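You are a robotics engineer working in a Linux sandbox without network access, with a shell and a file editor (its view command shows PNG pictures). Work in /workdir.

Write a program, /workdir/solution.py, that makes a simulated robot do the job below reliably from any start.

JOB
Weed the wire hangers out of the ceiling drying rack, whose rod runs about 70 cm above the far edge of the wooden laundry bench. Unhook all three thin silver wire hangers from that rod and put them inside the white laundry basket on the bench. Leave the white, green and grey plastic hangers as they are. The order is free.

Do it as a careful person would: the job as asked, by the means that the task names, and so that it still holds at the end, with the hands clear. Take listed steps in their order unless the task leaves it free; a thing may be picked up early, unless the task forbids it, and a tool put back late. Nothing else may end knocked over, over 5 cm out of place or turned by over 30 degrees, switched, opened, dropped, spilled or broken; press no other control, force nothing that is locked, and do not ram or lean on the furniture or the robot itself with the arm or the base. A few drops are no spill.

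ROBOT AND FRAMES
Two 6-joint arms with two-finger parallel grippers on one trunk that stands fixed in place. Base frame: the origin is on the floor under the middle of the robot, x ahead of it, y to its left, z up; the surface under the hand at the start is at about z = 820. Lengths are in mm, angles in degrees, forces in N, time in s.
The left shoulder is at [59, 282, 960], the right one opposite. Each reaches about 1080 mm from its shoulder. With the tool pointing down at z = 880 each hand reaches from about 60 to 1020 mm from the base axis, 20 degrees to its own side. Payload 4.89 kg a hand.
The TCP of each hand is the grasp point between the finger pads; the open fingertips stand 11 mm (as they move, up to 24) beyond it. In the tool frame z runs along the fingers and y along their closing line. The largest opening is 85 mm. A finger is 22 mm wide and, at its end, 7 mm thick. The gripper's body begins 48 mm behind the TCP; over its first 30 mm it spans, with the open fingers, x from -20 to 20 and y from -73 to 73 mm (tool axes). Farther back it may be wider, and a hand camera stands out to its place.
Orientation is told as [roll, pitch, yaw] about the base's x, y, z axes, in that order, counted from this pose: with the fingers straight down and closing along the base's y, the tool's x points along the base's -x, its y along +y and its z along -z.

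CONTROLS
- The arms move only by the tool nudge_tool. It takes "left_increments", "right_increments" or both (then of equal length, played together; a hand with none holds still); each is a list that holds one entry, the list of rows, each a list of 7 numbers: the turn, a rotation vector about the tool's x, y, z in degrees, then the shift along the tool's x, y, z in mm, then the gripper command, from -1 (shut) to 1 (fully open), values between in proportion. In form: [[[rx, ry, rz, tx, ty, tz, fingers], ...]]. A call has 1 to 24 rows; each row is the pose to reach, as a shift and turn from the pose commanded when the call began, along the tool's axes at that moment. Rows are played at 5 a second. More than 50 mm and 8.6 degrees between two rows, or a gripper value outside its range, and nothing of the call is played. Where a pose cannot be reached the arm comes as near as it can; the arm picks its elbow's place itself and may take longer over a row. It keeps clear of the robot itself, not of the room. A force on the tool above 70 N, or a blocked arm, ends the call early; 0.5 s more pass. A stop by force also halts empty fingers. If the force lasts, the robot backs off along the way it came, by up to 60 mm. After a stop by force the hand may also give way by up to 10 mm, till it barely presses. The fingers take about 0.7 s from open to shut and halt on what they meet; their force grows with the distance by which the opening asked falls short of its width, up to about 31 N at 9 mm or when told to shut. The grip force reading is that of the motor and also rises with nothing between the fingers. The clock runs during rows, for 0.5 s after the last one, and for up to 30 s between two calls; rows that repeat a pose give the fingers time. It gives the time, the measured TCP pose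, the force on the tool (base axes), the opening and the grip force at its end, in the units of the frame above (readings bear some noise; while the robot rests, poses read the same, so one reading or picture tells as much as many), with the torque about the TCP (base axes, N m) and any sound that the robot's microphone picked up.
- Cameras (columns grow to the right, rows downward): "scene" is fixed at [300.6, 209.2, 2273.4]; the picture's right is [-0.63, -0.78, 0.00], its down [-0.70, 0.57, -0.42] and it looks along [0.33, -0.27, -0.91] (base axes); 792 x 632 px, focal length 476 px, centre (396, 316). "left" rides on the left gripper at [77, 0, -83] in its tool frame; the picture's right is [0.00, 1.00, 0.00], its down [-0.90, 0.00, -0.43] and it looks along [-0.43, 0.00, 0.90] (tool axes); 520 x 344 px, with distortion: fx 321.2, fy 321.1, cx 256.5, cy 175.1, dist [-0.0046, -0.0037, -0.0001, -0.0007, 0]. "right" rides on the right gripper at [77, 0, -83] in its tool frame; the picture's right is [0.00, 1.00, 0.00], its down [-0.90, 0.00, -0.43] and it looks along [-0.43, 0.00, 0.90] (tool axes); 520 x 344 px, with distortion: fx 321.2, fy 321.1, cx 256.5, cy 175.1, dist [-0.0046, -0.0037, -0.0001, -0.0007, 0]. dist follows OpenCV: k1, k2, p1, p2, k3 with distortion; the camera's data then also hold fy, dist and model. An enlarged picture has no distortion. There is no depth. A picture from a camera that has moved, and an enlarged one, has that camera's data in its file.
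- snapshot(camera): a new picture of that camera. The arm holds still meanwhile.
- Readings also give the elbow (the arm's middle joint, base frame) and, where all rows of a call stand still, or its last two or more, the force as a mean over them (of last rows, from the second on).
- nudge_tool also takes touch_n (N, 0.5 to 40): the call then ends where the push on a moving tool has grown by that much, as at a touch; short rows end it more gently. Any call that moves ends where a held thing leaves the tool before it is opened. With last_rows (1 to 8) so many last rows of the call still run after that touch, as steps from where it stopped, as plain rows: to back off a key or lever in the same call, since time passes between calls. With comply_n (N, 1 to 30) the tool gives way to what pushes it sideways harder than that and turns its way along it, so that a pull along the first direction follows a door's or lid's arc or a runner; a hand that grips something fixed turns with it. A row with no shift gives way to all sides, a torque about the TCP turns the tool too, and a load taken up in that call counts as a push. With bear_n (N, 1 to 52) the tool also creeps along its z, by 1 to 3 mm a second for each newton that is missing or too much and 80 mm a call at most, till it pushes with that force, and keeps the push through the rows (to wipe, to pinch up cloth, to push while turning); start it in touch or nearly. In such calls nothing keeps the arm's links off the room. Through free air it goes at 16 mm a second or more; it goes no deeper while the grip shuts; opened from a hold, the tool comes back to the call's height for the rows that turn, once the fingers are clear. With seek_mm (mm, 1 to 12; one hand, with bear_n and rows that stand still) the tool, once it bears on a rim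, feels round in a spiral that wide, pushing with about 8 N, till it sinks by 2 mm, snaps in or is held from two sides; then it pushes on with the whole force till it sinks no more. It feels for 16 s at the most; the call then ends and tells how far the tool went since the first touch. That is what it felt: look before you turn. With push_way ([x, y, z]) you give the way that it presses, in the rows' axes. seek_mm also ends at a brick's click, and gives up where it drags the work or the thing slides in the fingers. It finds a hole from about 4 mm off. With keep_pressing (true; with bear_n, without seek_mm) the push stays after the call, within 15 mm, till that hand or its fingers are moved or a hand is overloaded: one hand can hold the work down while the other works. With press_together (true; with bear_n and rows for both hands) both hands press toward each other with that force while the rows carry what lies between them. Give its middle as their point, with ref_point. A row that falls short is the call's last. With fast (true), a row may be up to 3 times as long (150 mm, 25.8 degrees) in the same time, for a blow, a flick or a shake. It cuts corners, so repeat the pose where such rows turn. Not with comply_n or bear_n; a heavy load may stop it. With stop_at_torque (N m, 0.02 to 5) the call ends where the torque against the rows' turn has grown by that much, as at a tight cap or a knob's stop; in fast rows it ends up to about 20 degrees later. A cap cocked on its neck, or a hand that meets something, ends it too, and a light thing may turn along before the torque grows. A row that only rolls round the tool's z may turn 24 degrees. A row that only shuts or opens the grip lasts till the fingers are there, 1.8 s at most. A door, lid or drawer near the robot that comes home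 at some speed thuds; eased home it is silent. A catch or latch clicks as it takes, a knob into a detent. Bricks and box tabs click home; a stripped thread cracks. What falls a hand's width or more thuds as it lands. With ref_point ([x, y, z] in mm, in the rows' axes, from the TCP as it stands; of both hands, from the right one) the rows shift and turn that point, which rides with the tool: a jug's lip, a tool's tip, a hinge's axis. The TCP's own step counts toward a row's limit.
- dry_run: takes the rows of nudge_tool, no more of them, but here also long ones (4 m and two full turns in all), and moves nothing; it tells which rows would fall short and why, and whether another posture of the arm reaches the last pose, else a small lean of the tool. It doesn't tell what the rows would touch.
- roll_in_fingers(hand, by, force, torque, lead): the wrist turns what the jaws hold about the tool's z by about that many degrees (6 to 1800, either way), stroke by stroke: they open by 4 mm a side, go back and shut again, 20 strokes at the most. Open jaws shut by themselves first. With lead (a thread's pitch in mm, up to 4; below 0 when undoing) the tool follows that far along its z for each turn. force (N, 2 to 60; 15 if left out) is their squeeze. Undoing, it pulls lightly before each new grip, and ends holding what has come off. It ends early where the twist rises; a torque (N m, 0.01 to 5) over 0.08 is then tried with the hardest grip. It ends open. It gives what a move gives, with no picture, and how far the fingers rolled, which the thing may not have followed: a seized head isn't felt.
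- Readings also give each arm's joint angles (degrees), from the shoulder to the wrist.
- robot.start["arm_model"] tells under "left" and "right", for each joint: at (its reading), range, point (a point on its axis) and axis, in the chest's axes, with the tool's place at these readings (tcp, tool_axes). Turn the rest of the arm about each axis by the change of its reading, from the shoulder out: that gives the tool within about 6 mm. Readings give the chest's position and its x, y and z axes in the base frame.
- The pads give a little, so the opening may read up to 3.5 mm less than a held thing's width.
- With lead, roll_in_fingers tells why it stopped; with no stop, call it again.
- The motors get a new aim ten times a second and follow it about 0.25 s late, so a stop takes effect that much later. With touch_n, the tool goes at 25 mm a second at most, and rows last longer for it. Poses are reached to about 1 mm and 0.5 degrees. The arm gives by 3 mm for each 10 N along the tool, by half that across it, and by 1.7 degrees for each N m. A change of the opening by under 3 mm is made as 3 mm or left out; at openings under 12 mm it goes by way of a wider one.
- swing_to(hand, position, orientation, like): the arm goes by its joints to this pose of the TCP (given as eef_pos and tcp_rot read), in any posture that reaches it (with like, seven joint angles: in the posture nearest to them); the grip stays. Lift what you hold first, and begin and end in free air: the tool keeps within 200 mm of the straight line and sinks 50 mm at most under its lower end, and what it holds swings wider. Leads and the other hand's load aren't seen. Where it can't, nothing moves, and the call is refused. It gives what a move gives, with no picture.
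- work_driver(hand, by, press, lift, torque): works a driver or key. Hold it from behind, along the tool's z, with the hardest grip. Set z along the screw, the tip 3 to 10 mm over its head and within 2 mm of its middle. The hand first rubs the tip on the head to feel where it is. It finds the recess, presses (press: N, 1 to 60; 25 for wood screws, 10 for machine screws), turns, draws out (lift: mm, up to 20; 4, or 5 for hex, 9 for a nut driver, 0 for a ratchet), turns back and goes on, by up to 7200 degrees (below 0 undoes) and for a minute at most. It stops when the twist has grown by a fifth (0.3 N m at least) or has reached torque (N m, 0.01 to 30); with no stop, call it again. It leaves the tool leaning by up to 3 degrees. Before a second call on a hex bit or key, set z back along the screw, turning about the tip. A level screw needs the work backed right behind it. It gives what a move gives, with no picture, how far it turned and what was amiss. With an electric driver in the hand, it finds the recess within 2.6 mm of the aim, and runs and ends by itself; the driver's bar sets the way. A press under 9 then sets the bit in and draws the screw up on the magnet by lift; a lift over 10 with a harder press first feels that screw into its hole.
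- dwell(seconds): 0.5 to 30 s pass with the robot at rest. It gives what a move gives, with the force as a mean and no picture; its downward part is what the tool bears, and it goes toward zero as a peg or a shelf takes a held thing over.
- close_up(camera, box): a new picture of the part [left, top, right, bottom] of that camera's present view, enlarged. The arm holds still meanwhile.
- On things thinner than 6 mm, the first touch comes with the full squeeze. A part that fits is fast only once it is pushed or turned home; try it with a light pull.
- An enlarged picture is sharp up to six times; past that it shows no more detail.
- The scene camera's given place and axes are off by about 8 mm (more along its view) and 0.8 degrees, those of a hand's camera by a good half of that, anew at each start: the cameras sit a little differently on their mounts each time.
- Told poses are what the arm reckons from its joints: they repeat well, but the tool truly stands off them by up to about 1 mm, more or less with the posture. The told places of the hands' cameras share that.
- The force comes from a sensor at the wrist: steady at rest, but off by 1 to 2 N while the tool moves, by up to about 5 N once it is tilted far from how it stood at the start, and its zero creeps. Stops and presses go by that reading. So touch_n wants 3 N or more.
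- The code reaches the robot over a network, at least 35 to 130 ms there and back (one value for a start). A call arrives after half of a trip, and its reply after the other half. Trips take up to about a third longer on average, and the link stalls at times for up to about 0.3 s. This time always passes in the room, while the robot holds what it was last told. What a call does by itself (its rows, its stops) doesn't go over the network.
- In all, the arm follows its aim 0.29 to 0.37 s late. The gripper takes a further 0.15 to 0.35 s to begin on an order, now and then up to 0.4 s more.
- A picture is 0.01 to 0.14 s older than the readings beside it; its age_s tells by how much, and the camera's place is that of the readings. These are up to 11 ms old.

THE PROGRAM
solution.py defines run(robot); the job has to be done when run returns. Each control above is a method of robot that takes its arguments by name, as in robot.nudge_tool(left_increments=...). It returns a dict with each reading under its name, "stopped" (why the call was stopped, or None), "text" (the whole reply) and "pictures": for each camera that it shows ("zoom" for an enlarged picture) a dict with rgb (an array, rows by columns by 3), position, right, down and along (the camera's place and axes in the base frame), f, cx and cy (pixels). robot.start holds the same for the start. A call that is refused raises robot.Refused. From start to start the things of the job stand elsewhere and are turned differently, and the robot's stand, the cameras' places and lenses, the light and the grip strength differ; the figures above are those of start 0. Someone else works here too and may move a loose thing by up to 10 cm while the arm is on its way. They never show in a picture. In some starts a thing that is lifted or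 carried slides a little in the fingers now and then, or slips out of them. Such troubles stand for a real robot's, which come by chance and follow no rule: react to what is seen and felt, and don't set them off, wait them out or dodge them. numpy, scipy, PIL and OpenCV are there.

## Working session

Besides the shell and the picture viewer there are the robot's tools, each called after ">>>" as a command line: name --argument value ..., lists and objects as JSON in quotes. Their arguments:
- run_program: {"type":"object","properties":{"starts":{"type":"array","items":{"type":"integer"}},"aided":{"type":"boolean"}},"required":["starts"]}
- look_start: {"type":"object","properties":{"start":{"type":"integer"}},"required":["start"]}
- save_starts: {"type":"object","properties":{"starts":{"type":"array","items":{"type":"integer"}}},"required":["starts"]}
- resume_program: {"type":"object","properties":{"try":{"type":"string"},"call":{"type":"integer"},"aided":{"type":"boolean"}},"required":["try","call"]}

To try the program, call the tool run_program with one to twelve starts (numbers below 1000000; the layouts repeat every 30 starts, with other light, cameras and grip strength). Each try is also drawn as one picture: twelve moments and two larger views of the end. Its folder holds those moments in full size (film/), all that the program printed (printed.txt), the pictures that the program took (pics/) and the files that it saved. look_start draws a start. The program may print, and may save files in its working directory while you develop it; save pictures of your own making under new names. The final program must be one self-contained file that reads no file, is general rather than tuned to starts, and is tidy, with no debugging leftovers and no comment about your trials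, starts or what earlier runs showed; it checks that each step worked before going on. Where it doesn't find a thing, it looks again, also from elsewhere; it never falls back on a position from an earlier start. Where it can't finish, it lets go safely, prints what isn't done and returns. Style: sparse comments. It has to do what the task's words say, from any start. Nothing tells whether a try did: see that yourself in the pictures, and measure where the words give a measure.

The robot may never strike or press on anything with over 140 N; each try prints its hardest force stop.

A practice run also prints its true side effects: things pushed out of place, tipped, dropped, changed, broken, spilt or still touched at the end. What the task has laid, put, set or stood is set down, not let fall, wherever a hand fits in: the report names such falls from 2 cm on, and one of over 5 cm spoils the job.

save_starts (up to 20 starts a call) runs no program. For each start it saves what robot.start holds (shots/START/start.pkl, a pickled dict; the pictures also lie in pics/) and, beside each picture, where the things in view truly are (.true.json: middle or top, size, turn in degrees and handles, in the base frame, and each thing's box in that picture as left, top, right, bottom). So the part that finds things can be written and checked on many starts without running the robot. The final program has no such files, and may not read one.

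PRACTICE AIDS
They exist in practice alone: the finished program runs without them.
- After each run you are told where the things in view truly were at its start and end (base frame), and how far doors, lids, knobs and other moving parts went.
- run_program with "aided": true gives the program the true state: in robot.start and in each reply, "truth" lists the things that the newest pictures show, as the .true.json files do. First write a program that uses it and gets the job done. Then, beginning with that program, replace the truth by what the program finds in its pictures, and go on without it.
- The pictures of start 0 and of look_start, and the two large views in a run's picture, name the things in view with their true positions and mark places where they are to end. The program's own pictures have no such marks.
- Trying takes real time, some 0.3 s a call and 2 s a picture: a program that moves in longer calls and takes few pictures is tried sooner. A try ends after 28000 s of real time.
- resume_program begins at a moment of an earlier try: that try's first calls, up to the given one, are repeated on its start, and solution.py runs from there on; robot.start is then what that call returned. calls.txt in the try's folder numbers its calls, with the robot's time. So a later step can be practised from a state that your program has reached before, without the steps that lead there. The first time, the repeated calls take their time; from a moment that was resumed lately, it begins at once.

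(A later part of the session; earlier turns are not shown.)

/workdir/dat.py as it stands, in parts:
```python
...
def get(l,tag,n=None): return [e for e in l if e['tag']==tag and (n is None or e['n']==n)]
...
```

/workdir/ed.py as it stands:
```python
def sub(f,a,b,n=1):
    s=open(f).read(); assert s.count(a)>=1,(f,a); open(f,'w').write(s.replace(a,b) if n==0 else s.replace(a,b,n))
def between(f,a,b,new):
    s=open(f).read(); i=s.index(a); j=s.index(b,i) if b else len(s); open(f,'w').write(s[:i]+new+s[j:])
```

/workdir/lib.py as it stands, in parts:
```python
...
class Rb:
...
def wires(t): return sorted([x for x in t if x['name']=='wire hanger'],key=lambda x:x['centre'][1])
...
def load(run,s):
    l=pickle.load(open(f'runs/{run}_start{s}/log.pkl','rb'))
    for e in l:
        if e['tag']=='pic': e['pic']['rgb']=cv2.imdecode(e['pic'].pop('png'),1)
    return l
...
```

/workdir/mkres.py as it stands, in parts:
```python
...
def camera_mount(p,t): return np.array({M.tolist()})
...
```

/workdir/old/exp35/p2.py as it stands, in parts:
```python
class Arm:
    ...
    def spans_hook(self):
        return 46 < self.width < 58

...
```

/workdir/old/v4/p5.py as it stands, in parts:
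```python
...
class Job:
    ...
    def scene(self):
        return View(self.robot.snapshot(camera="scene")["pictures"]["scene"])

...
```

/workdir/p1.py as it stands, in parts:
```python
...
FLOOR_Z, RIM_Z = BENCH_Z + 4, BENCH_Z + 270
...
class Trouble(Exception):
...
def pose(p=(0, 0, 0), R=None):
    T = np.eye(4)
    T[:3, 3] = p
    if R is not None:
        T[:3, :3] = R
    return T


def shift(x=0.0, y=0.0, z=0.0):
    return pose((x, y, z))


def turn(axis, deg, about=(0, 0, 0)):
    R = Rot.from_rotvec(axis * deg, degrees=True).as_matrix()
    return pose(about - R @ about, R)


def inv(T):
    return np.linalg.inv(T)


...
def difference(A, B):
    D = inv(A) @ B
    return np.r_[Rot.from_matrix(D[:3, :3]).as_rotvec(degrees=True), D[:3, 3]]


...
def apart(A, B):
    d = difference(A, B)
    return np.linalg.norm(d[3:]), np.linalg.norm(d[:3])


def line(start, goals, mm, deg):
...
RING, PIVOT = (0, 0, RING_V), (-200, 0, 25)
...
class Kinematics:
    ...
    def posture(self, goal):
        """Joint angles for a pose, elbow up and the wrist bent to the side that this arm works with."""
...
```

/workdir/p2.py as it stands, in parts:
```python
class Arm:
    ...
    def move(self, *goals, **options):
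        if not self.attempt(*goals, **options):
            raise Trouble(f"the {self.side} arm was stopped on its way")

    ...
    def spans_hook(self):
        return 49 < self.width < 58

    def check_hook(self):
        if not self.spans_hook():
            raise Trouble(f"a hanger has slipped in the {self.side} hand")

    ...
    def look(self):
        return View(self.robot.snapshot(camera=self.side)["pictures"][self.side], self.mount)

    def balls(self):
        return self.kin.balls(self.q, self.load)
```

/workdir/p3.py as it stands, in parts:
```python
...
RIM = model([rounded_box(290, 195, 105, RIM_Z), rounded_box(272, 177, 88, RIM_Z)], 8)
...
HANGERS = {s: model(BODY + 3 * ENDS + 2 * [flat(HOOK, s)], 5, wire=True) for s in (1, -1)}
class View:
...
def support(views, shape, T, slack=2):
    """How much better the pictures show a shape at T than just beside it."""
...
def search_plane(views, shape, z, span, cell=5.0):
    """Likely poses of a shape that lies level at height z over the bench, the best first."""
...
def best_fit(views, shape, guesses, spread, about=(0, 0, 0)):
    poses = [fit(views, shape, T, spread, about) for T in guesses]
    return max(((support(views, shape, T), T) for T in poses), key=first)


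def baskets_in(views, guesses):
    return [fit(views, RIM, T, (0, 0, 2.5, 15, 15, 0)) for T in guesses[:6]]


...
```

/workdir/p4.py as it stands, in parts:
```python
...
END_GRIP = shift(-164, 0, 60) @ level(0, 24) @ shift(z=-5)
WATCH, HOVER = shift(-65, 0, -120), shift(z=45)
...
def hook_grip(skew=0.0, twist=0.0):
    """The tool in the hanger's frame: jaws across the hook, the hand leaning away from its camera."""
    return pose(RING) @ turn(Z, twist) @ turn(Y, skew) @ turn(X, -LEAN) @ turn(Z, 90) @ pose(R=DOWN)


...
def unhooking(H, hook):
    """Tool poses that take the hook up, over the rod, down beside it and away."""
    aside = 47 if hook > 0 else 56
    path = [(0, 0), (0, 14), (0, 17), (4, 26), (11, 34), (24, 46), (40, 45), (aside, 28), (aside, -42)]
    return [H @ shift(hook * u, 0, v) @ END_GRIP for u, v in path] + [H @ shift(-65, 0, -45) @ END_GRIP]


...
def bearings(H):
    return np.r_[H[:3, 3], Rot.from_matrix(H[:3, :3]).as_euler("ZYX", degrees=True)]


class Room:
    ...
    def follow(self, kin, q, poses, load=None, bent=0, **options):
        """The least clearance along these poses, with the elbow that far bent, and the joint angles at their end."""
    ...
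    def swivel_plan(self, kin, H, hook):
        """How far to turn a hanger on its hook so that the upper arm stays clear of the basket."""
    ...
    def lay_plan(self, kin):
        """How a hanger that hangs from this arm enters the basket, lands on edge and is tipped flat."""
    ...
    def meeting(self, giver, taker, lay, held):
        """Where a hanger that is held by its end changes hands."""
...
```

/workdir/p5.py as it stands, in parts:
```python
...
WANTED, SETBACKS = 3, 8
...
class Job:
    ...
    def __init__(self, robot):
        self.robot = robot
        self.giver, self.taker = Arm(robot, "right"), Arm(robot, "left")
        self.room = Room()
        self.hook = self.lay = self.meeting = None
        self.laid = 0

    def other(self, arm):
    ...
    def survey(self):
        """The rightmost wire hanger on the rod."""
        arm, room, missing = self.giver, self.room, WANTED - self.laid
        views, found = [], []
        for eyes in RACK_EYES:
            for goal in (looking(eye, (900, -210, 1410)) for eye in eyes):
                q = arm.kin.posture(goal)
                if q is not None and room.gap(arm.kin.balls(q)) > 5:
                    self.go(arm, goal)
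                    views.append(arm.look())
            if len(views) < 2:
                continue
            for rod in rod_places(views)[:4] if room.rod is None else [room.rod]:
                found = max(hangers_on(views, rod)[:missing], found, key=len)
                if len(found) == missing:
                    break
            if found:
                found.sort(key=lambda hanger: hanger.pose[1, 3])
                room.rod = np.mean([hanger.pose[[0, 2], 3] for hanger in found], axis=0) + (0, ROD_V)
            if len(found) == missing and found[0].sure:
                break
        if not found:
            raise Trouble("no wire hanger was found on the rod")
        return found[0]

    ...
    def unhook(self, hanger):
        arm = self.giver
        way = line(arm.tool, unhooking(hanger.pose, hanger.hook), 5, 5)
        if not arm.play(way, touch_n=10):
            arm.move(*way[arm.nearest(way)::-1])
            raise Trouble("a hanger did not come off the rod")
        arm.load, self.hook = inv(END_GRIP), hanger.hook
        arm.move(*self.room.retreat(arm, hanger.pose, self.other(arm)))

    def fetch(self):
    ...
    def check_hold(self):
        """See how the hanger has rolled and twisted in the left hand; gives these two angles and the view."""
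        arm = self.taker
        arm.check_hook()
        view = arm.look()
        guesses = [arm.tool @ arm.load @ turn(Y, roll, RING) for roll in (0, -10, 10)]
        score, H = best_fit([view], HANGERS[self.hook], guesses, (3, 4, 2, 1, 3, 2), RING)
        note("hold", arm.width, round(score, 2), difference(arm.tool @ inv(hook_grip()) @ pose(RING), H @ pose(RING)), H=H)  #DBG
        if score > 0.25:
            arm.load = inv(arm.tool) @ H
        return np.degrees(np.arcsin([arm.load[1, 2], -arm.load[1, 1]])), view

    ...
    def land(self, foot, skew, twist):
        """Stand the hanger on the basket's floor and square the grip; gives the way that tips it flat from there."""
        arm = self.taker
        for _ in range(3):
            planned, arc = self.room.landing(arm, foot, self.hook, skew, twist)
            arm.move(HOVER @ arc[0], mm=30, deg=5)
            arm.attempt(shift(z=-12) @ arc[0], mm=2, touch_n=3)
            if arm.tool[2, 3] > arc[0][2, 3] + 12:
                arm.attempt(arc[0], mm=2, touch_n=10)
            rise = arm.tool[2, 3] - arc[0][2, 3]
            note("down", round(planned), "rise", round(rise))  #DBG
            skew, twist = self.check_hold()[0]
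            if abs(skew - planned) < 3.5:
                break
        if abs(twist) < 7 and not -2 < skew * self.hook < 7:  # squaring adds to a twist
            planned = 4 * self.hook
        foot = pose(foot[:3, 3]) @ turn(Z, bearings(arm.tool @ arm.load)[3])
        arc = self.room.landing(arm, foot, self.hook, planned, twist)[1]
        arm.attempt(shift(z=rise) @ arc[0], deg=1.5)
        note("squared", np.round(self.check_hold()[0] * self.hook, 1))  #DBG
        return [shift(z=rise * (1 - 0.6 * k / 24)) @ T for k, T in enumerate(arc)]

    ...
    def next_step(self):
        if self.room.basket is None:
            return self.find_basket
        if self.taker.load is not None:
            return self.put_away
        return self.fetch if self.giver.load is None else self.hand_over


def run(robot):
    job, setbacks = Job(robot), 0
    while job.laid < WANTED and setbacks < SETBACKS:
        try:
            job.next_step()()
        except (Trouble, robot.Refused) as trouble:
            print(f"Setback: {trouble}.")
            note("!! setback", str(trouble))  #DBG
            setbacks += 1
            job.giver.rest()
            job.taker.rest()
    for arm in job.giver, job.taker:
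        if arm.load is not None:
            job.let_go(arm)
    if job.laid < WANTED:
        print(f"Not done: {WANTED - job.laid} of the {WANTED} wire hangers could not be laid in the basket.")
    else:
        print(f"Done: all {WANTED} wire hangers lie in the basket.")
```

View /tmp/m.png

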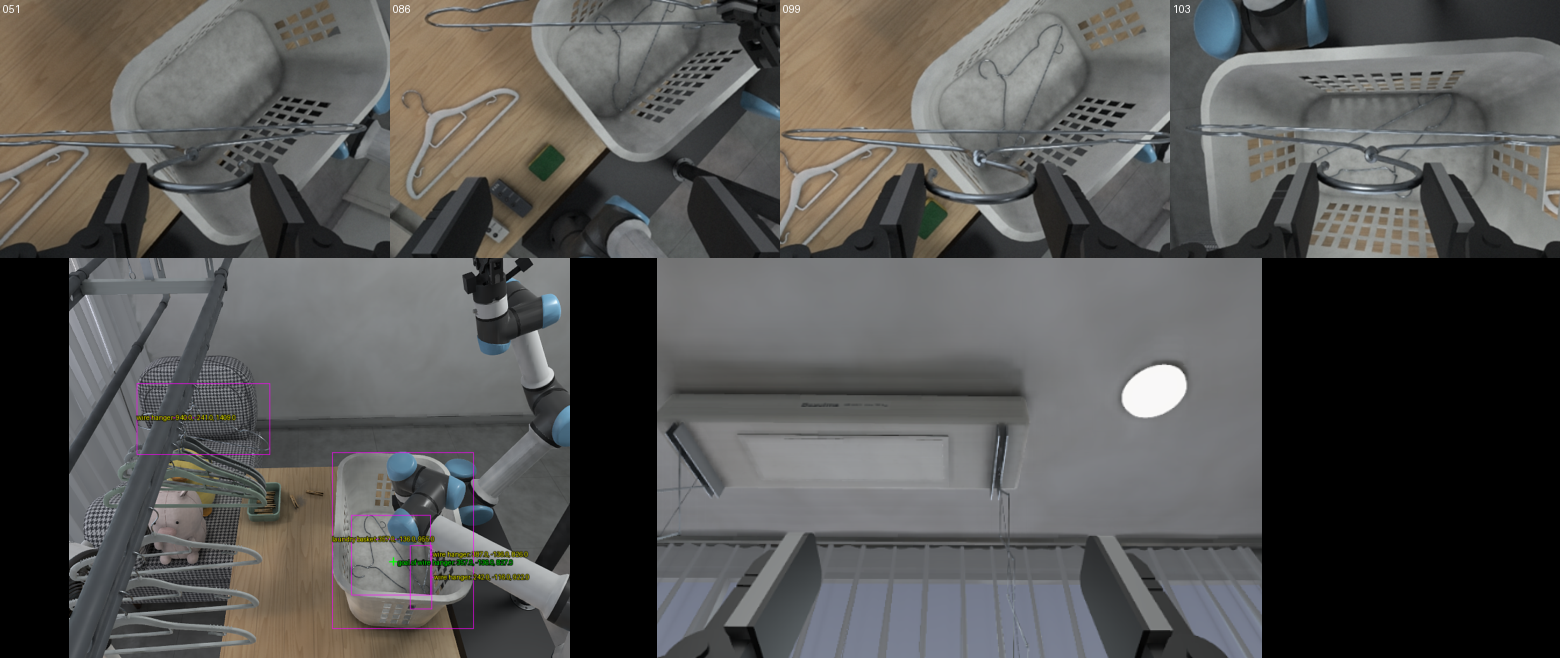

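```bash
cd /workdir && cat > u20.py <<'E'
import sys, json, glob
from PIL import Image
from lib import *
l=load('034',123); A=Arm(Rb(l[0]['start']),'left'); cam=inv(A.tool)@View(l[0]['start']['pictures']['left']).pose
def P(f):
    j=json.load(open(f[:-3]+'json')); j['rgb']=np.array(Image.open(f).convert('RGB')); return j
d='runs/049_start187/pics/'
j=P(d+'000_left.png'); M=camera_mount(j,View(j).pose@inv(cam))
for n,hook in (('051',1),('099',-1),('103',-1)):
    j=P(d+n+'_left.png'); tool=View(j).pose@inv(cam); v=View(j,M); H0=tool@inv(hook_grip())
    for drops in ((0,),(0,8,16)):
        t=time.process_time()
        s,H=best_fit([v],HANGERS[hook],[H0@shift(z=-z)@turn(Y,r,RING) for r in (0,-10,10) for z in drops],(3,4,2,1,3,2),RING)
        print(n,drops,round(s,2),difference(H0@pose(RING),H@pose(RING)).round(1),round(time.process_time()-t,2))
    s,H=best_fit([v],HANGERS[hook],[H0@shift(z=-z)@turn(Y,r,RING) for r,z in ((0,0),(-10,0),(10,0),(0,14))],(3,4,2,1,3,4),RING)
    print(n,'mix',round(s,2),difference(H0@pose(RING),H@pose(RING)).round(1))
B=shift(357,-136)@turn(Z,84)
for before in (B,shift(352,-135)@turn(Z,83)):
    g=[T for T in search_plane([v],RIM,RIM_Z,180) if apart(before,T)[0]<120]
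    for T in baskets_in([v],[before]+g): print(round(support([v],RIM,T,3),2),bearings(T)[[0,1,3]].round(1),end='; ')
    print()
E
python u20.py; cat > solution.py <<'E'
def run(robot):
    print(robot.start["stopped"])
    print("\n".join(l for l in robot.start["text"].split("\n") if not l.startswith(("right", "chest"))))
E
```

```text
051 (0,) 0.42 [ 0.8 -8.2  1.1 -0.  -3.3 -1.3] 0.55
051 (0, 8, 16) 0.45 [ -0.3  -6.4   1.2  -0.1   1.6 -15.7] 1.46
051 mix 0.42 [ 0.6 -8.3  1.   0.5 -2.6 -3. ]
099 (0,) 0.49 [ 0.3  2.4 -0.  -0.7  0.3 -1.3] 0.46
099 (0, 8, 16) 0.49 [ -0.7  -0.5  -0.3  -0.3   4.5 -14.1] 1.52
099 mix 0.47 [ 0.8  3.   0.2  0.2 -1.9  3.7]
103 (0,) 0.49 [ 1.5 -1.1 -2.   0.3 -4.  -1.3] 0.47
103 (0, 8, 16) 0.52 [  0.7   2.8  -1.6  -0.4   0.5 -15.8] 1.44
103 mix 0.51 [  0.6   2.4  -1.5  -0.3   0.1 -14.7]
0.41 [ 359.8 -150.2   84.3]; 0.41 [ 359.7 -150.3   84.3]; 0.24 [ 350.2 -245.6   84.4]; 0.32 [ 361.3 -131.6   84.2]; 0.3 [373.9  -8.3  84.1]; 0.19 [ 308.3 -240.5  173.8]; 
0.42 [ 359.7 -150.7   84.2]; 0.41 [ 359.7 -150.3   84.3]; 0.24 [ 350.2 -245.6   84.4]; 0.32 [ 361.3 -131.6   84.2]; 0.3 [373.9  -8.3  84.1]; 0.19 [ 308.3 -240.5  173.8]; 
```

>>> resume_program --try "049_start187" --call 83

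```text
start 187: the program ran to its end; ended at 190 s after 0 calls; force stops 0; side effects: wire hanger is still touched; picture: runs/050_start187/film.png
truly, at the start (base frame, mm): wire hanger middle [940.0, -397.0, 1409.0], turned 4.0 degrees; laundry basket middle [352.0, -135.0, 955.0], turned 83.0 degrees; wire hanger middle [940.0, -311.0, 1409.0], turned 163.0 degrees; wire hanger middle [940.0, -241.0, 1409.0], turned -17.0 degrees; plastic hanger middle [592.0, 415.0, 823.0], turned -90.0 degrees; plastic hanger middle [940.0, 289.0, 1410.0], turned 3.0 degrees
truly, at the end (base frame, mm): wire hanger middle [388.0, -139.0, 826.0], turned -68.0 degrees; laundry basket middle [357.0, -136.0, 955.0], turned 84.0 degrees; wire hanger middle [280.0, -121.0, 1237.0], turned 83.0 degrees; wire hanger middle [940.0, -241.0, 1409.0], turned -17.0 degrees
truly, parts that move: right rack extension slides from -190 (shut) to 120 (open) mm: 0 at the start, 0 to 0 on the way, 0 at the end
None
time_s: 189.8
left_eef_pos: [289.3, -103.8, 1346.0]
left_tcp_rot: [-12.6, 17.3, -9.6]
left_contact_force: [0.3, -0.8, -0.1]
left_moment: [0.14, 0.02, -0.03]
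left_grip_width: 48.8
left_gripper_force: 28.3
left_joint angles: [44.0, 18.3, 0.0, 37.4, 48.7, 69.9, 35.2]
left_elbow: [150.9, 322.1, 1363.1]
left joints allow a turn about the tool's z of: [210.0, -140.0]
```

```bash
cd /workdir && python - <<'E'
from ed import *
sub('p2.py','49 < self.width','46 < self.width')
sub('p5.py','''        arm.check_hook()
        view = arm.look()
''','''        if arm.load is None:
            raise Trouble("a hanger has slipped out of the left hand")
        view = arm.look()
''')
sub('p5.py','''            arm.move(HOVER @ arc[0], mm=30, deg=5)
''','''            guard = {} if arm.spans_hook() else {"touch_n": 6}
            arm.move(HOVER @ arc[0], mm=30, deg=5, **guard)
''')
sub('p5.py','''            rise = arm.tool[2, 3] - arc[0][2, 3]
''','''            arm.check_hook()
            rise = arm.tool[2, 3] - arc[0][2, 3]
''')
sub('p5.py','        self.laid = 0\n','        self.unhooked = self.laid = 0\n')
sub('p5.py','WANTED - self.laid','WANTED - self.unhooked')
sub('p5.py','''        arm.load, self.hook = inv(END_GRIP), hanger.hook
''','''        arm.load, self.hook = inv(END_GRIP), hanger.hook
        self.unhooked += 1
''')
sub('p5.py','''        return self.fetch if self.giver.load is None else self.hand_over
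''','''        if self.giver.load is not None:
            return self.hand_over
        return self.fetch if self.unhooked < WANTED else None
''')
sub('p5.py','''    while job.laid < WANTED and setbacks < SETBACKS:
        try:
            job.next_step()()
''','''    while setbacks < SETBACKS and (step := job.next_step()):
        try:
            step()
''')
sub('p5.py','''        print(f"Not done: {WANTED - job.laid} of the {WANTED} wire hangers could not be laid in the basket.")
''','''        print(f"Not done: of {WANTED} wire hangers, {job.unhooked} taken off the rod, {job.laid} laid in the basket.")
''')
E
grep -h retreat runs/047_start120/log.txt runs/030_start12[0127]/log.txt | tr '\n' ';'; cat > u21.py <<'E'
from lib import *
import glob
def note(*a,**k): pass
for s in range(30):
    st=pickle.load(open(f'shots/{s}/start.pkl','rb'))
    import json
    t=sum([(lambda j: j if isinstance(j,list) else j.get('things',j))(json.load(open(f))) for f in glob.glob(f'shots/{s}/pics/*scene.true.json')],[])
    b=[x for x in t if 'laundry' in x['name']][0]; w=wires(t)
    R=Room(); R.basket=shift(*b['centre'][:2])@turn(Z,b['yaw']); R.rod=np.array([940,1503.])
    g,k=Kinematics(st,'right'),Kinematics(st,'left')
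    lay=R.lay_plan(k); M=R.meeting(g,k,lay,END_GRIP); other=k.balls(k.posture(M@hook_grip()@WATCH))
    for x in w:
        yaw=(x['yaw']+90)%180-90; hook=1 if abs(x['yaw'])<90 else -1
        H=shift(940,x['centre'][1],1326)@turn(Z,yaw); H=H@turn(Z,R.swivel_plan(g,H,hook))
        T0=unhooking(H,hook)[-1]; q0=g.posture(T0); out=[]
        for yw,aside in ((0, -20), (-10, -20), (-20, -20), (-20, 20), (10, -20)):
            pl=[shift(-170, -20, -60), shift(-300, aside, -120) @ turn(Z, yw) @ turn(Y, 12)]
            gap,q=R.follow(g,q0,line(T0,[H@T@END_GRIP for T in pl],25,5)[1:],inv(END_GRIP),other=other,rack=False)
            out.append((round(max(min(gap,22),-99),1),round(q[5])))
        if max(out,key=first)[1]<-152: print(s,x['centre'][1],out)
E
timeout 550 python u21.py
```

```text
 24   78.4 retreat [22, 22, 22, 22, 22]; 81  201.3 retreat [-2, -5, -99, -99, -2];140  328.1 retreat [-10, -7, -99, -99, -11]; 24   74.6 retreat [22, 22, 22, 22, 22]; 72  187.7 retreat [-3, -3, -99, -99, -3];120  307.9 retreat [-11, -8, -99, -99, -11]; 24   66.1 retreat [22, 22, 22, 22, -5]; 71  173.5 retreat [22, 22, 22, 22, 22];119  285.6 retreat [22, 22, 22, 22, 22]; 24   65.4 retreat [22, 22, 22, 22, 4]; 69  161.7 retreat [22, 22, 22, -99, 22];117  265.4 retreat [22, 22, -99, -99, 22]; 24   68.5 retreat [22, 22, 22, 22, 22]; 69  165.3 retreat [22, 22, 22, 22, 22];117  271.3 retreat [22, 22, 22, -99, 22];    lay [-0.2 -1. ] [ 26.9  22.7   0.   12.   82.    0.    0.  -63.4]
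    meeting [ 430.  150. 1215.   45.   12.   -0.] 31 [  3.7  -6.1   0.   63.7  63.8  69.4 141.8]
    swivel 99.93956380753337 0
    swivel 107.75260149616008 0
0 -210.0 [(-3.3, -149), (-1.3, -160), (-99, -162), (-99, -164), (-3.3, -134)]
    swivel 111.07721595988318 0
0 -141.0 [(-9.8, -154), (-8.4, -164), (-99, -164), (-99, -165), (-9.8, -141)]
    lay [-1.  0.] [  32.3   14.1   20.    30.    66.     0.     0.  -122.9]
    meeting [ 380.   10. 1215.   30.   12.    0.] 29 [ 23.9   1.8   0.   56.8  66.7  70.  147.3]
    swivel 13.762213857457098 -14
    swivel 61.61617811554129 0
    swivel 34.48554767715585 0
    lay [ 1. -0.] [ 47.7  15.8   0.  -12.   82.   -7.    0.   41.7]
    meeting [ 480.   80. 1215.   45.   12.   -0.] 37 [ 12.1   4.1   0.   54.7  68.   70.5 150.7]
    swivel 16.040136493055755 0
    swivel 69.47692186371695 0
    swivel 29.110550801865543 0
2 -141.0 [(22, -154), (22, -164), (-99, -164), (-99, -165), (22, -141)]
    lay [1. 0.] [ 47.7  15.7   0.  -12.   82.   -7.    0.   39.3]
    meeting [ 480.   80. 1215.   45.   12.   -0.] 37 [ 12.2   4.1   0.   54.7  68.1  70.5 150.7]
    swivel 38.169471788223404 0
    swivel 91.75395148626845 0
    swivel 49.20742367832277 0
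3 -141.0 [(22, -154), (22, -164), (-99, -164), (-99, -165), (22, -141)]
    lay [1. 0.] [ 47.7  15.4   0.  -12.   82.   -7.    0.   41.8]
    meeting [ 480.   80. 1215.   45.   12.   -0.] 37 [ 12.2   4.1   0.   54.6  68.   70.5 150.7]
    swivel 31.945087906632168 0
    swivel 67.22595845336258 0
4 -110.0 [(22, -156), (22, -165), (-99, -165), (-99, -166), (22, -143)]
    swivel 24.42750215020149 7
    lay [-1. -0.] [  47.7   17.4    0.    22.    82.   -14.     0.  -129.9]
    meeting [ 430.   80. 1215.   45.   12.   -0.] 28 [ 13.6  -2.1   0.   61.1  68.8  70.7 152.2]
    swivel 15.048782479369535 0
    swivel 60.67873684210531 0
    swivel 28.272815860026412 0
5 -141.0 [(22, -154), (22, -164), (-99, -164), (-99, -165), (22, -141)]
    lay [1. 0.] [ 47.7  13.4   0.  -12.   82.   -7.    0.   40.5]
    meeting [ 480.   80. 1215.   45.   12.   -0.] 37 [ 12.1   4.1   0.   54.6  68.   70.5 150.6]
    swivel 38.429721622446834 0
    swivel 91.94646049576758 0
    swivel 49.33243744332617 0
6 -141.0 [(22, -154), (22, -164), (-99, -164), (-99, -165), (22, -141)]
    lay [ 1.  -0.1] [ 47.7  21.4   0.  -12.   82.   -7.    0.   32.1]
    meeting [ 480.   80. 1215.   45.   12.   -0.] 36 [ 12.2   4.1   0.   54.6  68.   70.5 150.7]
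    swivel -7.890791133960661 -21
    swivel 37.797075885411076 0
    swivel 10.022022241367694 0
    lay [-1. -0.] [  47.7   22.6    0.    12.    82.   -14.     0.  -132. ]
    meeting [ 430.   80. 1215.   45.   12.   -0.] 28 [ 13.6  -2.2   0.   61.2  68.8  70.7 152.2]
    swivel 38.252021130151434 0
    swivel 87.40976255883339 0
    swivel 49.33193443560867 0
8 -141.0 [(22, -154), (22, -164), (-99, -164), (-99, -165), (22, -141)]
    lay [1. 0.] [ 47.7  23.2   0.  -12.   82.   -7.    0.   34. ]
    meeting [ 480.  150. 1215.   45.   12.   -0.] 36 [  3.3   0.3   0.   57.7  64.   69.3 141.3]
    swivel 52.502461569402826 0
    swivel 87.32796752029842 0
9 -110.0 [(22, -156), (22, -165), (-99, -165), (-99, -166), (22, -143)]
    swivel 23.28523994459789 0
9 -41.0 [(22, -159), (22, -167), (-99, -166), (22, -167), (22, -148)]
    lay [-1. -0.] [  47.7   18.1    0.    22.    82.   -14.     0.  -129.2]
    meeting [ 430.   80. 1215.   45.   12.   -0.] 28 [ 13.6  -2.1   0.   61.2  68.8  70.7 152.2]
    swivel 15.161925387807543 -14
    swivel 48.7842105263158 0
    swivel 18.088516829462122 0
10 -141.0 [(22, -154), (22, -164), (-99, -164), (-99, -165), (22, -141)]
    lay [ 1.  -0.3] [ 47.7  24.3   0.  -30.   82.   -7.    0.    2.3]
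    meeting [ 480.   80. 1215.   45.   12.   -0.] 35 [ 12.2   4.1   0.   54.6  68.   70.5 150.7]
    swivel 16.502905648677228 -14
    swivel 67.65511583288446 0
    swivel 39.631450514925945 0
    lay [ 1. -0.] [ 47.7  34.1   0.    0.   82.  -14.    0.   25. ]
    meeting [ 380.   80. 1215.   45.   12.   -0.] 36 [ 15.4  -7.9   0.   66.5  69.   71.1 154. ]
    swivel 98.62389961952303 0
    swivel 114.33579417811518 0
12 -110.0 [(22, -156), (22, -165), (-99, -165), (-99, -166), (22, -144)]
    swivel 56.786351920509034 0
12 -41.0 [(22, -159), (22, -167), (-99, -166), (22, -167), (22, -148)]
    lay [-1. -0.] [  47.7   26.9    0.    12.    82.   -14.     0.  -134.3]
    meeting [ 430.   80. 1215.   45.   12.   -0.] 28 [ 13.6  -2.1   0.   61.1  68.8  70.7 152.2]
    swivel 38.12499085812527 0
    swivel 91.71170674423553 0
    swivel 49.14749629088142 0
13 -141.0 [(22, -154), (22, -164), (-99, -164), (-99, -165), (22, -141)]
    lay [-1. -0.] [  47.7   24.     0.    12.    82.   -14.     0.  -132.7]
    meeting [ 430.   80. 1215.   45.   12.   -0.] 28 [ 13.6  -2.2   0.   61.2  68.8  70.7 152.1]
    swivel 18.301542195332516 0
    swivel 85.00178437396485 0
    swivel 53.1903001174867 0
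    lay [1. 0.] [ 47.7  17.2   0.    0.   82.  -14.    0.   49.9]
    meeting [ 480.   80. 1215.   45.   12.   -0.] 37 [ 12.1   4.    0.   54.8  68.1  70.5 150.6]
    swivel 14.496978836682558 -21
    swivel 54.82280116754066 0
    swivel 15.6784234045749 0
15 -141.0 [(22, -154), (22, -164), (-99, -164), (-99, -165), (22, -141)]
    lay [-1. -0.] [  47.7   24.6    0.    12.    82.   -14.     0.  -133. ]
    meeting [ 430.   80. 1215.   45.   12.   -0.] 28 [ 13.6  -2.1   0.   61.1  68.8  70.7 152.2]
    swivel 18.086990586500477 0
    swivel 84.77368997746717 0
    swivel 52.95572582966969 0
    lay [ 1. -0.] [ 47.7  14.1   0.  -22.   82.   -7.    0.   27.5]
    meeting [ 480.  150. 1215.   45.   12.   -0.] 36 [  3.3   0.3   0.   57.7  64.1  69.3 141.3]
    swivel 74.19028267893984 0
    swivel 108.79516948270657 0
17 -110.0 [(22, -156), (22, -165), (-99, -165), (-99, -166), (22, -144)]
    swivel 42.26516652836027 0
17 -41.0 [(22, -159), (22, -167), (-99, -166), (22, -167), (22, -148)]
    lay [-1.  0.] [  47.7   21.1    0.    12.    82.   -14.     0.  -131. ]
    meeting [ 430.   80. 1215.   45.   12.   -0.] 28 [ 13.6  -2.1   0.   61.1  68.8  70.7 152.2]
    swivel 24.35194033508172 0
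    swivel 51.571837093152254 0
18 -110.0 [(22, -156), (22, -165), (-99, -165), (-99, -166), (22, -143)]
    swivel 18.931742482134354 7
    lay [-1. -0.] [  47.7   18.3    0.    22.    82.   -14.     0.  -129. ]
    meeting [ 430.   80. 1215.   45.   12.   -0.] 28 [ 13.7  -2.1   0.   61.2  68.9  70.8 152.2]
    swivel 14.615864514441256 -21
    swivel 46.57368421052635 0
    swivel 16.428949080752574 0
19 -141.0 [(22, -154), (22, -164), (-99, -164), (-99, -165), (22, -141)]
    lay [-1. -0.] [  47.7   23.5    0.    12.    82.   -14.     0.  -132.4]
    meeting [ 430.   80. 1215.   45.   12.   -0.] 28 [ 13.6  -2.1   0.   61.2  68.8  70.8 152.2]
    swivel 18.21330309408856 0
    swivel 84.90740961563239 0
    swivel 53.117900817266104 0
    lay [1. 0.] [ 47.7  16.3   0.  -12.   82.   -7.    0.   39. ]
    meeting [ 480.   80. 1215.   45.   12.   -0.] 37 [ 12.1   4.1   0.   54.6  68.   70.5 150.7]
    swivel 38.166818369209906 0
    swivel 91.72379972037214 0
    swivel 49.08138167426037 0
21 -141.0 [(22, -154), (22, -164), (-99, -164), (-99, -165), (22, -141)]
    lay [1. 0.] [ 47.7  19.2   0.  -12.   82.   -7.    0.   37. ]
    meeting [ 480.  150. 1215.   45.   12.   -0.] 36 [  3.3   0.3   0.   57.7  64.1  69.3 141.3]
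    swivel 38.30088283948376 0
    swivel 91.85434030471276 0
    swivel 49.2326917962818 0
22 -141.0 [(22, -154), (22, -164), (-99, -164), (-99, -165), (22, -141)]
    lay [ 1. -0.] [ 47.7  19.2   0.  -12.   82.   -7.    0.   38.8]
    meeting [ 480.   80. 1215.   45.   12.   -0.] 37 [ 12.2   4.1   0.   54.7  68.1  70.5 150.7]
    swivel 29.044300270396462 0
    swivel 73.97972407527561 0
23 -160.0 [(22, -153), (22, -163), (-99, -164), (-99, -165), (22, -139)]
    swivel 26.196342359456423 0
23 -91.0 [(22, -157), (22, -166), (-99, -165), (-99, -166), (22, -145)]
    lay [-1. -0.] [  47.7   18.4    0.    22.    82.   -14.     0.  -128.7]
    meeting [ 430.   80. 1215.   45.   12.   -0.] 28 [ 13.6  -2.1   0.   61.2  68.9  70.7 152.2]
    swivel 9.93139126733925 -21
    swivel 41.66315789473691 0
    swivel 17.40272787430672 7
    lay [1. 0.] [ 47.7  20.5   0.  -12.   82.   -7.    0.   36.1]
    meeting [ 480.  150. 1215.   45.   12.   -0.] 36 [  3.3   0.3   0.   57.6  64.1  69.3 141.4]
    swivel 52.65315496362564 0
    swivel 87.53309042869569 0
25 -110.0 [(22, -156), (22, -165), (-99, -165), (-99, -166), (22, -143)]
    swivel 23.260711502198276 0
25 -41.0 [(22, -159), (22, -167), (-99, -166), (22, -167), (22, -148)]
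    lay [-1. -0.] [  47.7   23.6    0.    12.    82.   -14.     0.  -132.5]
    meeting [ 430.   80. 1215.   45.   12.   -0.] 28 [ 13.6  -2.2   0.   61.2  68.8  70.7 152.2]
    swivel 18.055091780395017 0
    swivel 84.73387512942631 0
    swivel 52.90585941055235 0
    lay [-1. -0.] [  47.7   26.3    0.    12.    82.   -14.     0.  -133.9]
    meeting [ 430.   80. 1215.   45.   12.   -0.] 28 [ 13.6  -2.2   0.   61.2  68.8  70.8 152.2]
    swivel 52.57602484547071 0
    swivel 87.46654897900507 0
27 -110.0 [(22, -156), (22, -165), (-99, -165), (-99, -166), (22, -143)]
    swivel 23.489655992938893 0
27 -41.0 [(22, -159), (22, -167), (-99, -166), (22, -167), (22, -148)]
    lay [-1. -0.] [  47.7   26.2    0.    12.    82.   -14.     0.  -133.9]
    meeting [ 430.   80. 1215.   45.   12.   -0.] 28 [ 13.6  -2.1   0.   61.1  68.8  70.7 152.2]
    swivel 52.624175875412206 0
    swivel 87.42649722662796 0
28 -110.0 [(22, -156), (22, -165), (-99, -165), (-99, -166), (22, -143)]
    swivel 23.080558150814014 0
28 -41.0 [(22, -159), (22, -167), (-99, -166), (22, -167), (22, -148)]
    lay [-1. -0.] [  47.7   26.2    0.    12.    82.   -14.     0.  -133.9]
    meeting [ 430.   80. 1215.   45.   12.   -0.] 28 [ 13.6  -2.1   0.   61.2  68.8  70.7 152.2]
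    swivel 52.648041593614124 0
    swivel 87.488109347087 0
29 -110.0 [(22, -156), (22, -165), (-99, -165), (-99, -166), (22, -143)]
    swivel 23.31061039222486 0
29 -41.0 [(22, -159), (22, -167), (-99, -166), (22, -167), (22, -148)]
```

```bash
cd /workdir && cat mk.sh && wc -l p?.py && grep -n "def retreat" -A32 p4.py
```

```text
#!/bin/sh
cd /workdir
if [ "$1" = final ]; then cat p1.py p2.py p3.py p4.py p5.py | grep -v '#DBG' > solution.py; else cat p1.py p2.py p3.py p4.py p5.py dev.py > solution.py; fi
python -c "import ast;ast.parse(open('solution.py').read())" && wc -l solution.py
  203 p1.py
   69 p2.py
  227 p3.py
  230 p4.py
  286 p5.py
 1015 total
170:    def retreat(self, arm, H, other):
171-        """Out of the rack and down, for a hanger that hung at H."""
172-        ways = []
173-        for yaw, aside in ((0, -20), (-10, -20), (-20, -20), (-20, 20), (10, -20)):
174-            places = [shift(-170, -20, -60), shift(-300, aside, -120) @ turn(Z, yaw) @ turn(Y, 12)]
175-            way = line(arm.tool, [H @ T @ END_GRIP for T in places], 25, 5)
176-            gap = self.follow(arm.kin, arm.q, way[1:], inv(END_GRIP), other=other, rack=False)[0]
177-            ways.append((min(gap, 22), way))
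178-        note("retreat", [round(max(w[0], -99)) for w in ways])  #DBG
179-        return max(ways, key=first)[1]
180-
181-    def lay_plan(self, kin):
182-        """How a hanger that hangs from this arm enters the basket, lands on edge and is tipped flat."""
183-        plans, grip = [], hook_grip()
184-        for along, side in itertools.product((0, 20, -20, 32, -32), (0, 180)):
185-            if plans and abs(along) > 20:
186-                break
187-            spot = turn(Z, side) @ shift(along, -102 + 0.5 * abs(along), FLOOR_Z)
188-            foot = self.basket @ spot
189-            landing = tipping(foot, grip)[0]
190-            q = kin.posture(landing)
191-            if q is None:
192-                continue
193-            ways_in = []
194-            for tilt in (0, 12, -12, 22, -22, 30, -30):
195-                entry = foot @ shift(tilt, 30, RIM_Z - FLOOR_Z + 62 + 2.6 * abs(tilt)) @ turn(Y, tilt)
196-                way = line(landing, [HOVER @ landing, entry @ grip], 60, 10)
197-                gap, end = self.follow(kin, q, way)
198-                gap = min([gap] + [self.gap(hanger_balls(T @ inv(grip))) + 12 for T in way])
199-                ways_in.append((min(gap, 22) + 0.3 * min(end[3], 35) - 0.05 * abs(tilt), gap, entry, end[6]))
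200-            score_in, gap_in, entry, wrist = max(ways_in, key=first)
201-            score_down, gap_down, _ = self.way_down(kin, q, foot, grip, [0])
202-            if min(gap_in, gap_down) > 0:
```

```bash
cd /workdir && cat p5.py
```

```text
# ---------------------------------------------------------------- the job

WANTED, SETBACKS = 3, 8
RACK_EYES = [[(500, -150, 1590), (480, -60, 1385), (480, -285, 1330)],
             [(480, -265, 1520), (490, -110, 1500), (490, -25, 1325)]]
BENCH_LOOKS = [(240, 230, 1420, 0), (450, 190, 1340, -30), (300, 290, 1400, 50)]
AJAR = 28.0


class Job:
    """The right hand unhooks each hanger by its end; the left takes it by the hook and lays it down."""

    def __init__(self, robot):
        self.robot = robot
        self.giver, self.taker = Arm(robot, "right"), Arm(robot, "left")
        self.room = Room()
        self.hook = self.lay = self.meeting = None
        self.unhooked = self.laid = 0

    def other(self, arm):
        return (self.taker if arm is self.giver else self.giver).balls()

    def go(self, arm, goal, **pace):
        arm.move(*self.room.route(arm, goal, self.other(arm)), **pace)

    def find_basket(self):
        arms = self.giver, self.taker
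        near = [View(self.robot.start["pictures"][arm.side], arm.mount) for arm in arms]
        for x, y, z, yaw in BENCH_LOOKS:
            for arm, side in zip(arms, (-1, 1)):
                arm.move(shift(x, side * y, z) @ turn(Z, side * yaw) @ pose(R=DOWN))
                near.append(arm.look())
            far = [View(self.robot.snapshot(camera="scene")["pictures"]["scene"])]
            fits = baskets_in(near, search_plane(near + far, RIM, RIM_Z, 180))
            scores = [support(near, RIM, T, 3) + 0.5 * best_fit(far, RIM, [T], (0, 0, 1, 12, 12, 0))[0] for T in fits]
            note("basket search", np.round(np.array(scores) * 100), B=fits[np.argmax(scores)])  #DBG
            if max(scores) > 0.35:
                self.room.basket = fits[np.argmax(scores)]
                return
        raise Trouble("the basket was not found")

    def basket_moved(self, view):
        before = self.room.basket
        guesses = [T for T in search_plane([view], RIM, RIM_Z, 180) if apart(before, T)[0] < 120]
        fits = baskets_in([view], [before] + guesses)
        scores = [support([view], RIM, T, 3) + 0.04 * (k == 0) for k, T in enumerate(fits)]
        note("basket check", np.round(np.array(scores) * 100), B=fits[np.argmax(scores)])  #DBG
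        if max(scores) > 0.2:
            self.room.basket = fits[np.argmax(scores)]
        mm, deg = apart(before, self.room.basket)
        return mm > 15 or deg > 4

    def survey(self):
        """The rightmost wire hanger on the rod."""
        arm, room, missing = self.giver, self.room, WANTED - self.unhooked
        views, found = [], []
        for eyes in RACK_EYES:
            for goal in (looking(eye, (900, -210, 1410)) for eye in eyes):
                q = arm.kin.posture(goal)
                if q is not None and room.gap(arm.kin.balls(q)) > 5:
                    self.go(arm, goal)
                    views.append(arm.look())
            if len(views) < 2:
                continue
            for rod in rod_places(views)[:4] if room.rod is None else [room.rod]:
                found = max(hangers_on(views, rod)[:missing], found, key=len)
                if len(found) == missing:
                    break
            if found:
                found.sort(key=lambda hanger: hanger.pose[1, 3])
                room.rod = np.mean([hanger.pose[[0, 2], 3] for hanger in found], axis=0) + (0, ROD_V)
            if len(found) == missing and found[0].sure:
                break
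        if not found:
            raise Trouble("no wire hanger was found on the rod")
        return found[0]

    def grasp(self, hanger, swivel):
        """Take the near end, after swivelling the hanger between the half-open fingers if need be."""
        arm = self.giver
        way = [around_end(hanger.pose, angle, swivel) for angle in np.linspace(0, swivel, abs(swivel) // 2 + 1)]
        hanger.pose = hanger.pose @ turn(Z, swivel)
        arm.opening = AJAR
        arm.move(way[0] @ shift(z=-50), mm=20)
        arm.move(*way, hanger.pose @ END_GRIP, mm=12)
        arm.fingers(0)
        arm.look(); note("grip", arm.width, H=hanger.pose)  #DBG
        if not 1.5 < arm.width < 6:
            raise Trouble("the right hand missed a hanger")

    def unhook(self, hanger):
        arm = self.giver
        way = line(arm.tool, unhooking(hanger.pose, hanger.hook), 5, 5)
        if not arm.play(way, touch_n=10):
            arm.move(*way[arm.nearest(way)::-1])
            raise Trouble("a hanger did not come off the rod")
        arm.load, self.hook = inv(END_GRIP), hanger.hook
        self.unhooked += 1
        arm.move(*self.room.retreat(arm, hanger.pose, self.other(arm)))

    def fetch(self):
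        giver, taker, room = self.giver, self.taker, self.room
        giver.opening = taker.opening = OPEN
        self.go(taker, STANDBY)
        hanger = self.survey()
        self.lay = room.lay_plan(taker.kin)
        self.meeting = room.meeting(giver.kin, taker.kin, self.lay, END_GRIP)
        swivel = room.swivel_plan(giver.kin, hanger.pose, hanger.hook)
        self.go(taker, self.meeting @ hook_grip() @ WATCH)
        self.go(giver, shift(-115) @ around_end(hanger.pose, 0, swivel))
        score, hanger.pose = best_fit([giver.look()], HANGERS[hanger.hook], [hanger.pose], (0.3, 0, 1, 0, 4, 1))
        note("pre", round(score, 2), H=hanger.pose)  #DBG
        if score < 0.3:
            raise Trouble("a hanger is no longer where it was seen")
        try:
            self.grasp(hanger, swivel)
            self.unhook(hanger)
        finally:
            if giver.load is None:
                giver.fingers(AJAR)
                giver.attempt(giver.tool @ shift(z=-85), shift(-70) @ giver.tool @ shift(z=-85), mm=15)

    def hand_over(self):
        giver, taker, room = self.giver, self.taker, self.room
        shape, grip = HANGERS[self.hook], hook_grip()
        taker.opening = OPEN
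        self.go(giver, self.meeting @ inv(giver.load), mm=30, deg=6)
        views = []
        for aside in (-50, 0):
            self.go(taker, self.meeting @ grip @ WATCH @ shift(aside))
            views.append(taker.look())
        guesses = [self.meeting @ turn(Y, sag, PIVOT) for sag in range(-6, 31, 6)]
        score, H = best_fit(views, shape, guesses, (1, 3, 1, 5, 3, 5), PIVOT)
        way = line(taker.tool, [H @ grip @ shift(z=-70), H @ grip], 40, 7)
        gap = room.follow(taker.kin, taker.q, way, other=giver.kin.balls(giver.q))[0]
        note("meet", round(score, 2), round(max(gap, -99)), difference(self.meeting, H), H=H)  #DBG
        if score < 0.25:
            self.meeting = shift(-15, 15) @ self.meeting
            raise Trouble("the hanger in the right hand was not seen")
        if gap < 5:
            giver.load = inv(giver.tool) @ H
            self.meeting = room.meeting(giver.kin, taker.kin, self.lay, inv(giver.load))
            self.go(taker, STANDBY)
            raise Trouble("a hanger has sagged in the right hand")
        for back in (70, 25):
            taker.move(H @ grip @ shift(z=-back), mm=25)
            views.append(taker.look())
            H = fit(views, shape, H, (1, 2, 1, 3, 2, 4), RING)
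        note("near", H=H)  #DBG
        taker.move(H @ grip, mm=15)
        taker.fingers(0)
        if not taker.spans_hook():
            taker.fingers(OPEN)
            taker.move(taker.tool @ shift(z=-70))
            raise Trouble("the left hand missed a hook")
        giver.fingers(AJAR)
        giver.load, taker.load = None, inv(grip)
        giver.move(giver.tool @ shift(z=-110))
        giver.opening = OPEN

    def check_hold(self):
        """See how the hanger has rolled and twisted in the left hand; gives these two angles and the view."""
        arm = self.taker
        if arm.load is None:
            raise Trouble("a hanger has slipped out of the left hand")
        view = arm.look()
        guesses = [arm.tool @ arm.load @ turn(Y, roll, RING) for roll in (0, -10, 10)]
        score, H = best_fit([view], HANGERS[self.hook], guesses, (3, 4, 2, 1, 3, 2), RING)
        note("hold", arm.width, round(score, 2), difference(arm.tool @ inv(hook_grip()) @ pose(RING), H @ pose(RING)), H=H)  #DBG
        if score > 0.25:
            arm.load = inv(arm.tool) @ H
        return np.degrees(np.arcsin([arm.load[1, 2], -arm.load[1, 1]])), view

    def bring(self):
        arm, room = self.taker, self.room
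        self.go(self.giver, PARK)
        self.check_hold()
        for _ in range(3):
            gap, way = room.carry(arm.kin, arm.q, arm.tool @ inv(hook_grip()), self.lay.entry, self.other(arm))
            note("carry", round(max(gap, -99)), len(way))  #DBG
            if gap < 0:
                raise Trouble("the left arm has no free way to the basket")
            arm.move(*way)
            angles, view = self.check_hold()
            if not self.basket_moved(view):
                return angles
            self.lay = room.lay_plan(arm.kin)
        raise Trouble("the basket does not stay in its place")

    def land(self, foot, skew, twist):
        """Stand the hanger on the basket's floor and square the grip; gives the way that tips it flat from there."""
        arm = self.taker
        for _ in range(3):
            planned, arc = self.room.landing(arm, foot, self.hook, skew, twist)
            guard = {} if arm.spans_hook() else {"touch_n": 6}
            arm.move(HOVER @ arc[0], mm=30, deg=5, **guard)
            arm.attempt(shift(z=-12) @ arc[0], mm=2, touch_n=3)
            if arm.tool[2, 3] > arc[0][2, 3] + 12:
                arm.attempt(arc[0], mm=2, touch_n=10)
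            arm.check_hook()
            rise = arm.tool[2, 3] - arc[0][2, 3]
            note("down", round(planned), "rise", round(rise))  #DBG
            skew, twist = self.check_hold()[0]
            if abs(skew - planned) < 3.5:
                break
        if abs(twist) < 7 and not -2 < skew * self.hook < 7:  # squaring adds to a twist
            planned = 4 * self.hook
        foot = pose(foot[:3, 3]) @ turn(Z, bearings(arm.tool @ arm.load)[3])
        arc = self.room.landing(arm, foot, self.hook, planned, twist)[1]
        arm.attempt(shift(z=rise) @ arc[0], deg=1.5)
        note("squared", np.round(self.check_hold()[0] * self.hook, 1))  #DBG
        return [shift(z=rise * (1 - 0.6 * k / 24)) @ T for k, T in enumerate(arc)]

    def tip(self, arc):
        """By short stretches, since a hook that jams in the fingers would drag the basket along."""
        arm, touches = self.taker, 0
        for k in range(1, len(arc), 2):
            arm.check_hook()
            guard = {"touch_n": 4 + 4 * touches} if k > 10 else {}
            if not arm.attempt(*arc[k:k + 2], **guard):
                touches += 1
                if touches > 1 or arm.nearest(arc) > 21:
                    break
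                arm.rest()
            note("tip", k, arm.width, LAST["left_contact_force"])  #DBG
        arm.look(); note("flat", round(arm.tool[2, 3] - FLOOR_Z), arm.width, [(x['tilt'], x['foot_top_z']) for x in LAST['truth'] or [] if x['name'] == 'wire hanger'])  #DBG
        arm.release()

    def put_away(self):
        arm = self.taker
        skew, twist = self.bring()
        foot = self.room.basket @ self.lay.spot @ shift(y=5 - 5 * self.laid)
        try:
            self.tip(self.land(foot, skew, twist))
        except Trouble:
            if arm.spans_hook():
                raise
            print("A hanger slipped in the left hand inside the basket and was let go there.")
            arm.release()
        finally:
            arm.move(self.lay.entry @ hook_grip())
        if not hanger_in(arm.look(), self.room.basket):
            raise Trouble("the hanger that was put in the basket was not seen there")
        self.laid += 1

    def let_go(self, arm):
        """Lower a held hanger till it touches or the arm has no more room, and open."""
        way, q, top = [], arm.q, arm.tool
        for T in line(top, [shift(z=BENCH_Z + 80 - top[2, 3]) @ top], 5, 5):
            gap, q = self.room.follow(arm.kin, q, [T], other=self.other(arm), rack=False)
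            if gap < 5:
                break
            way.append(T)
        arm.play(way, touch_n=4)
        arm.release(touch_n=10)

    def next_step(self):
        if self.room.basket is None:
            return self.find_basket
        if self.taker.load is not None:
            return self.put_away
        if self.giver.load is not None:
            return self.hand_over
        return self.fetch if self.unhooked < WANTED else None


def run(robot):
    job, setbacks = Job(robot), 0
    while setbacks < SETBACKS and (step := job.next_step()):
        try:
            step()
        except (Trouble, robot.Refused) as trouble:
            print(f"Setback: {trouble}.")
            note("!! setback", str(trouble))  #DBG
            setbacks += 1
            job.giver.rest()
            job.taker.rest()
    for arm in job.giver, job.taker:
        if arm.load is not None:
            job.let_go(arm)
    if job.laid < WANTED:
        print(f"Not done: of {WANTED} wire hangers, {job.unhooked} taken off the rod, {job.laid} laid in the basket.")
    else:
        print(f"Done: all {WANTED} wire hangers lie in the basket.")
```

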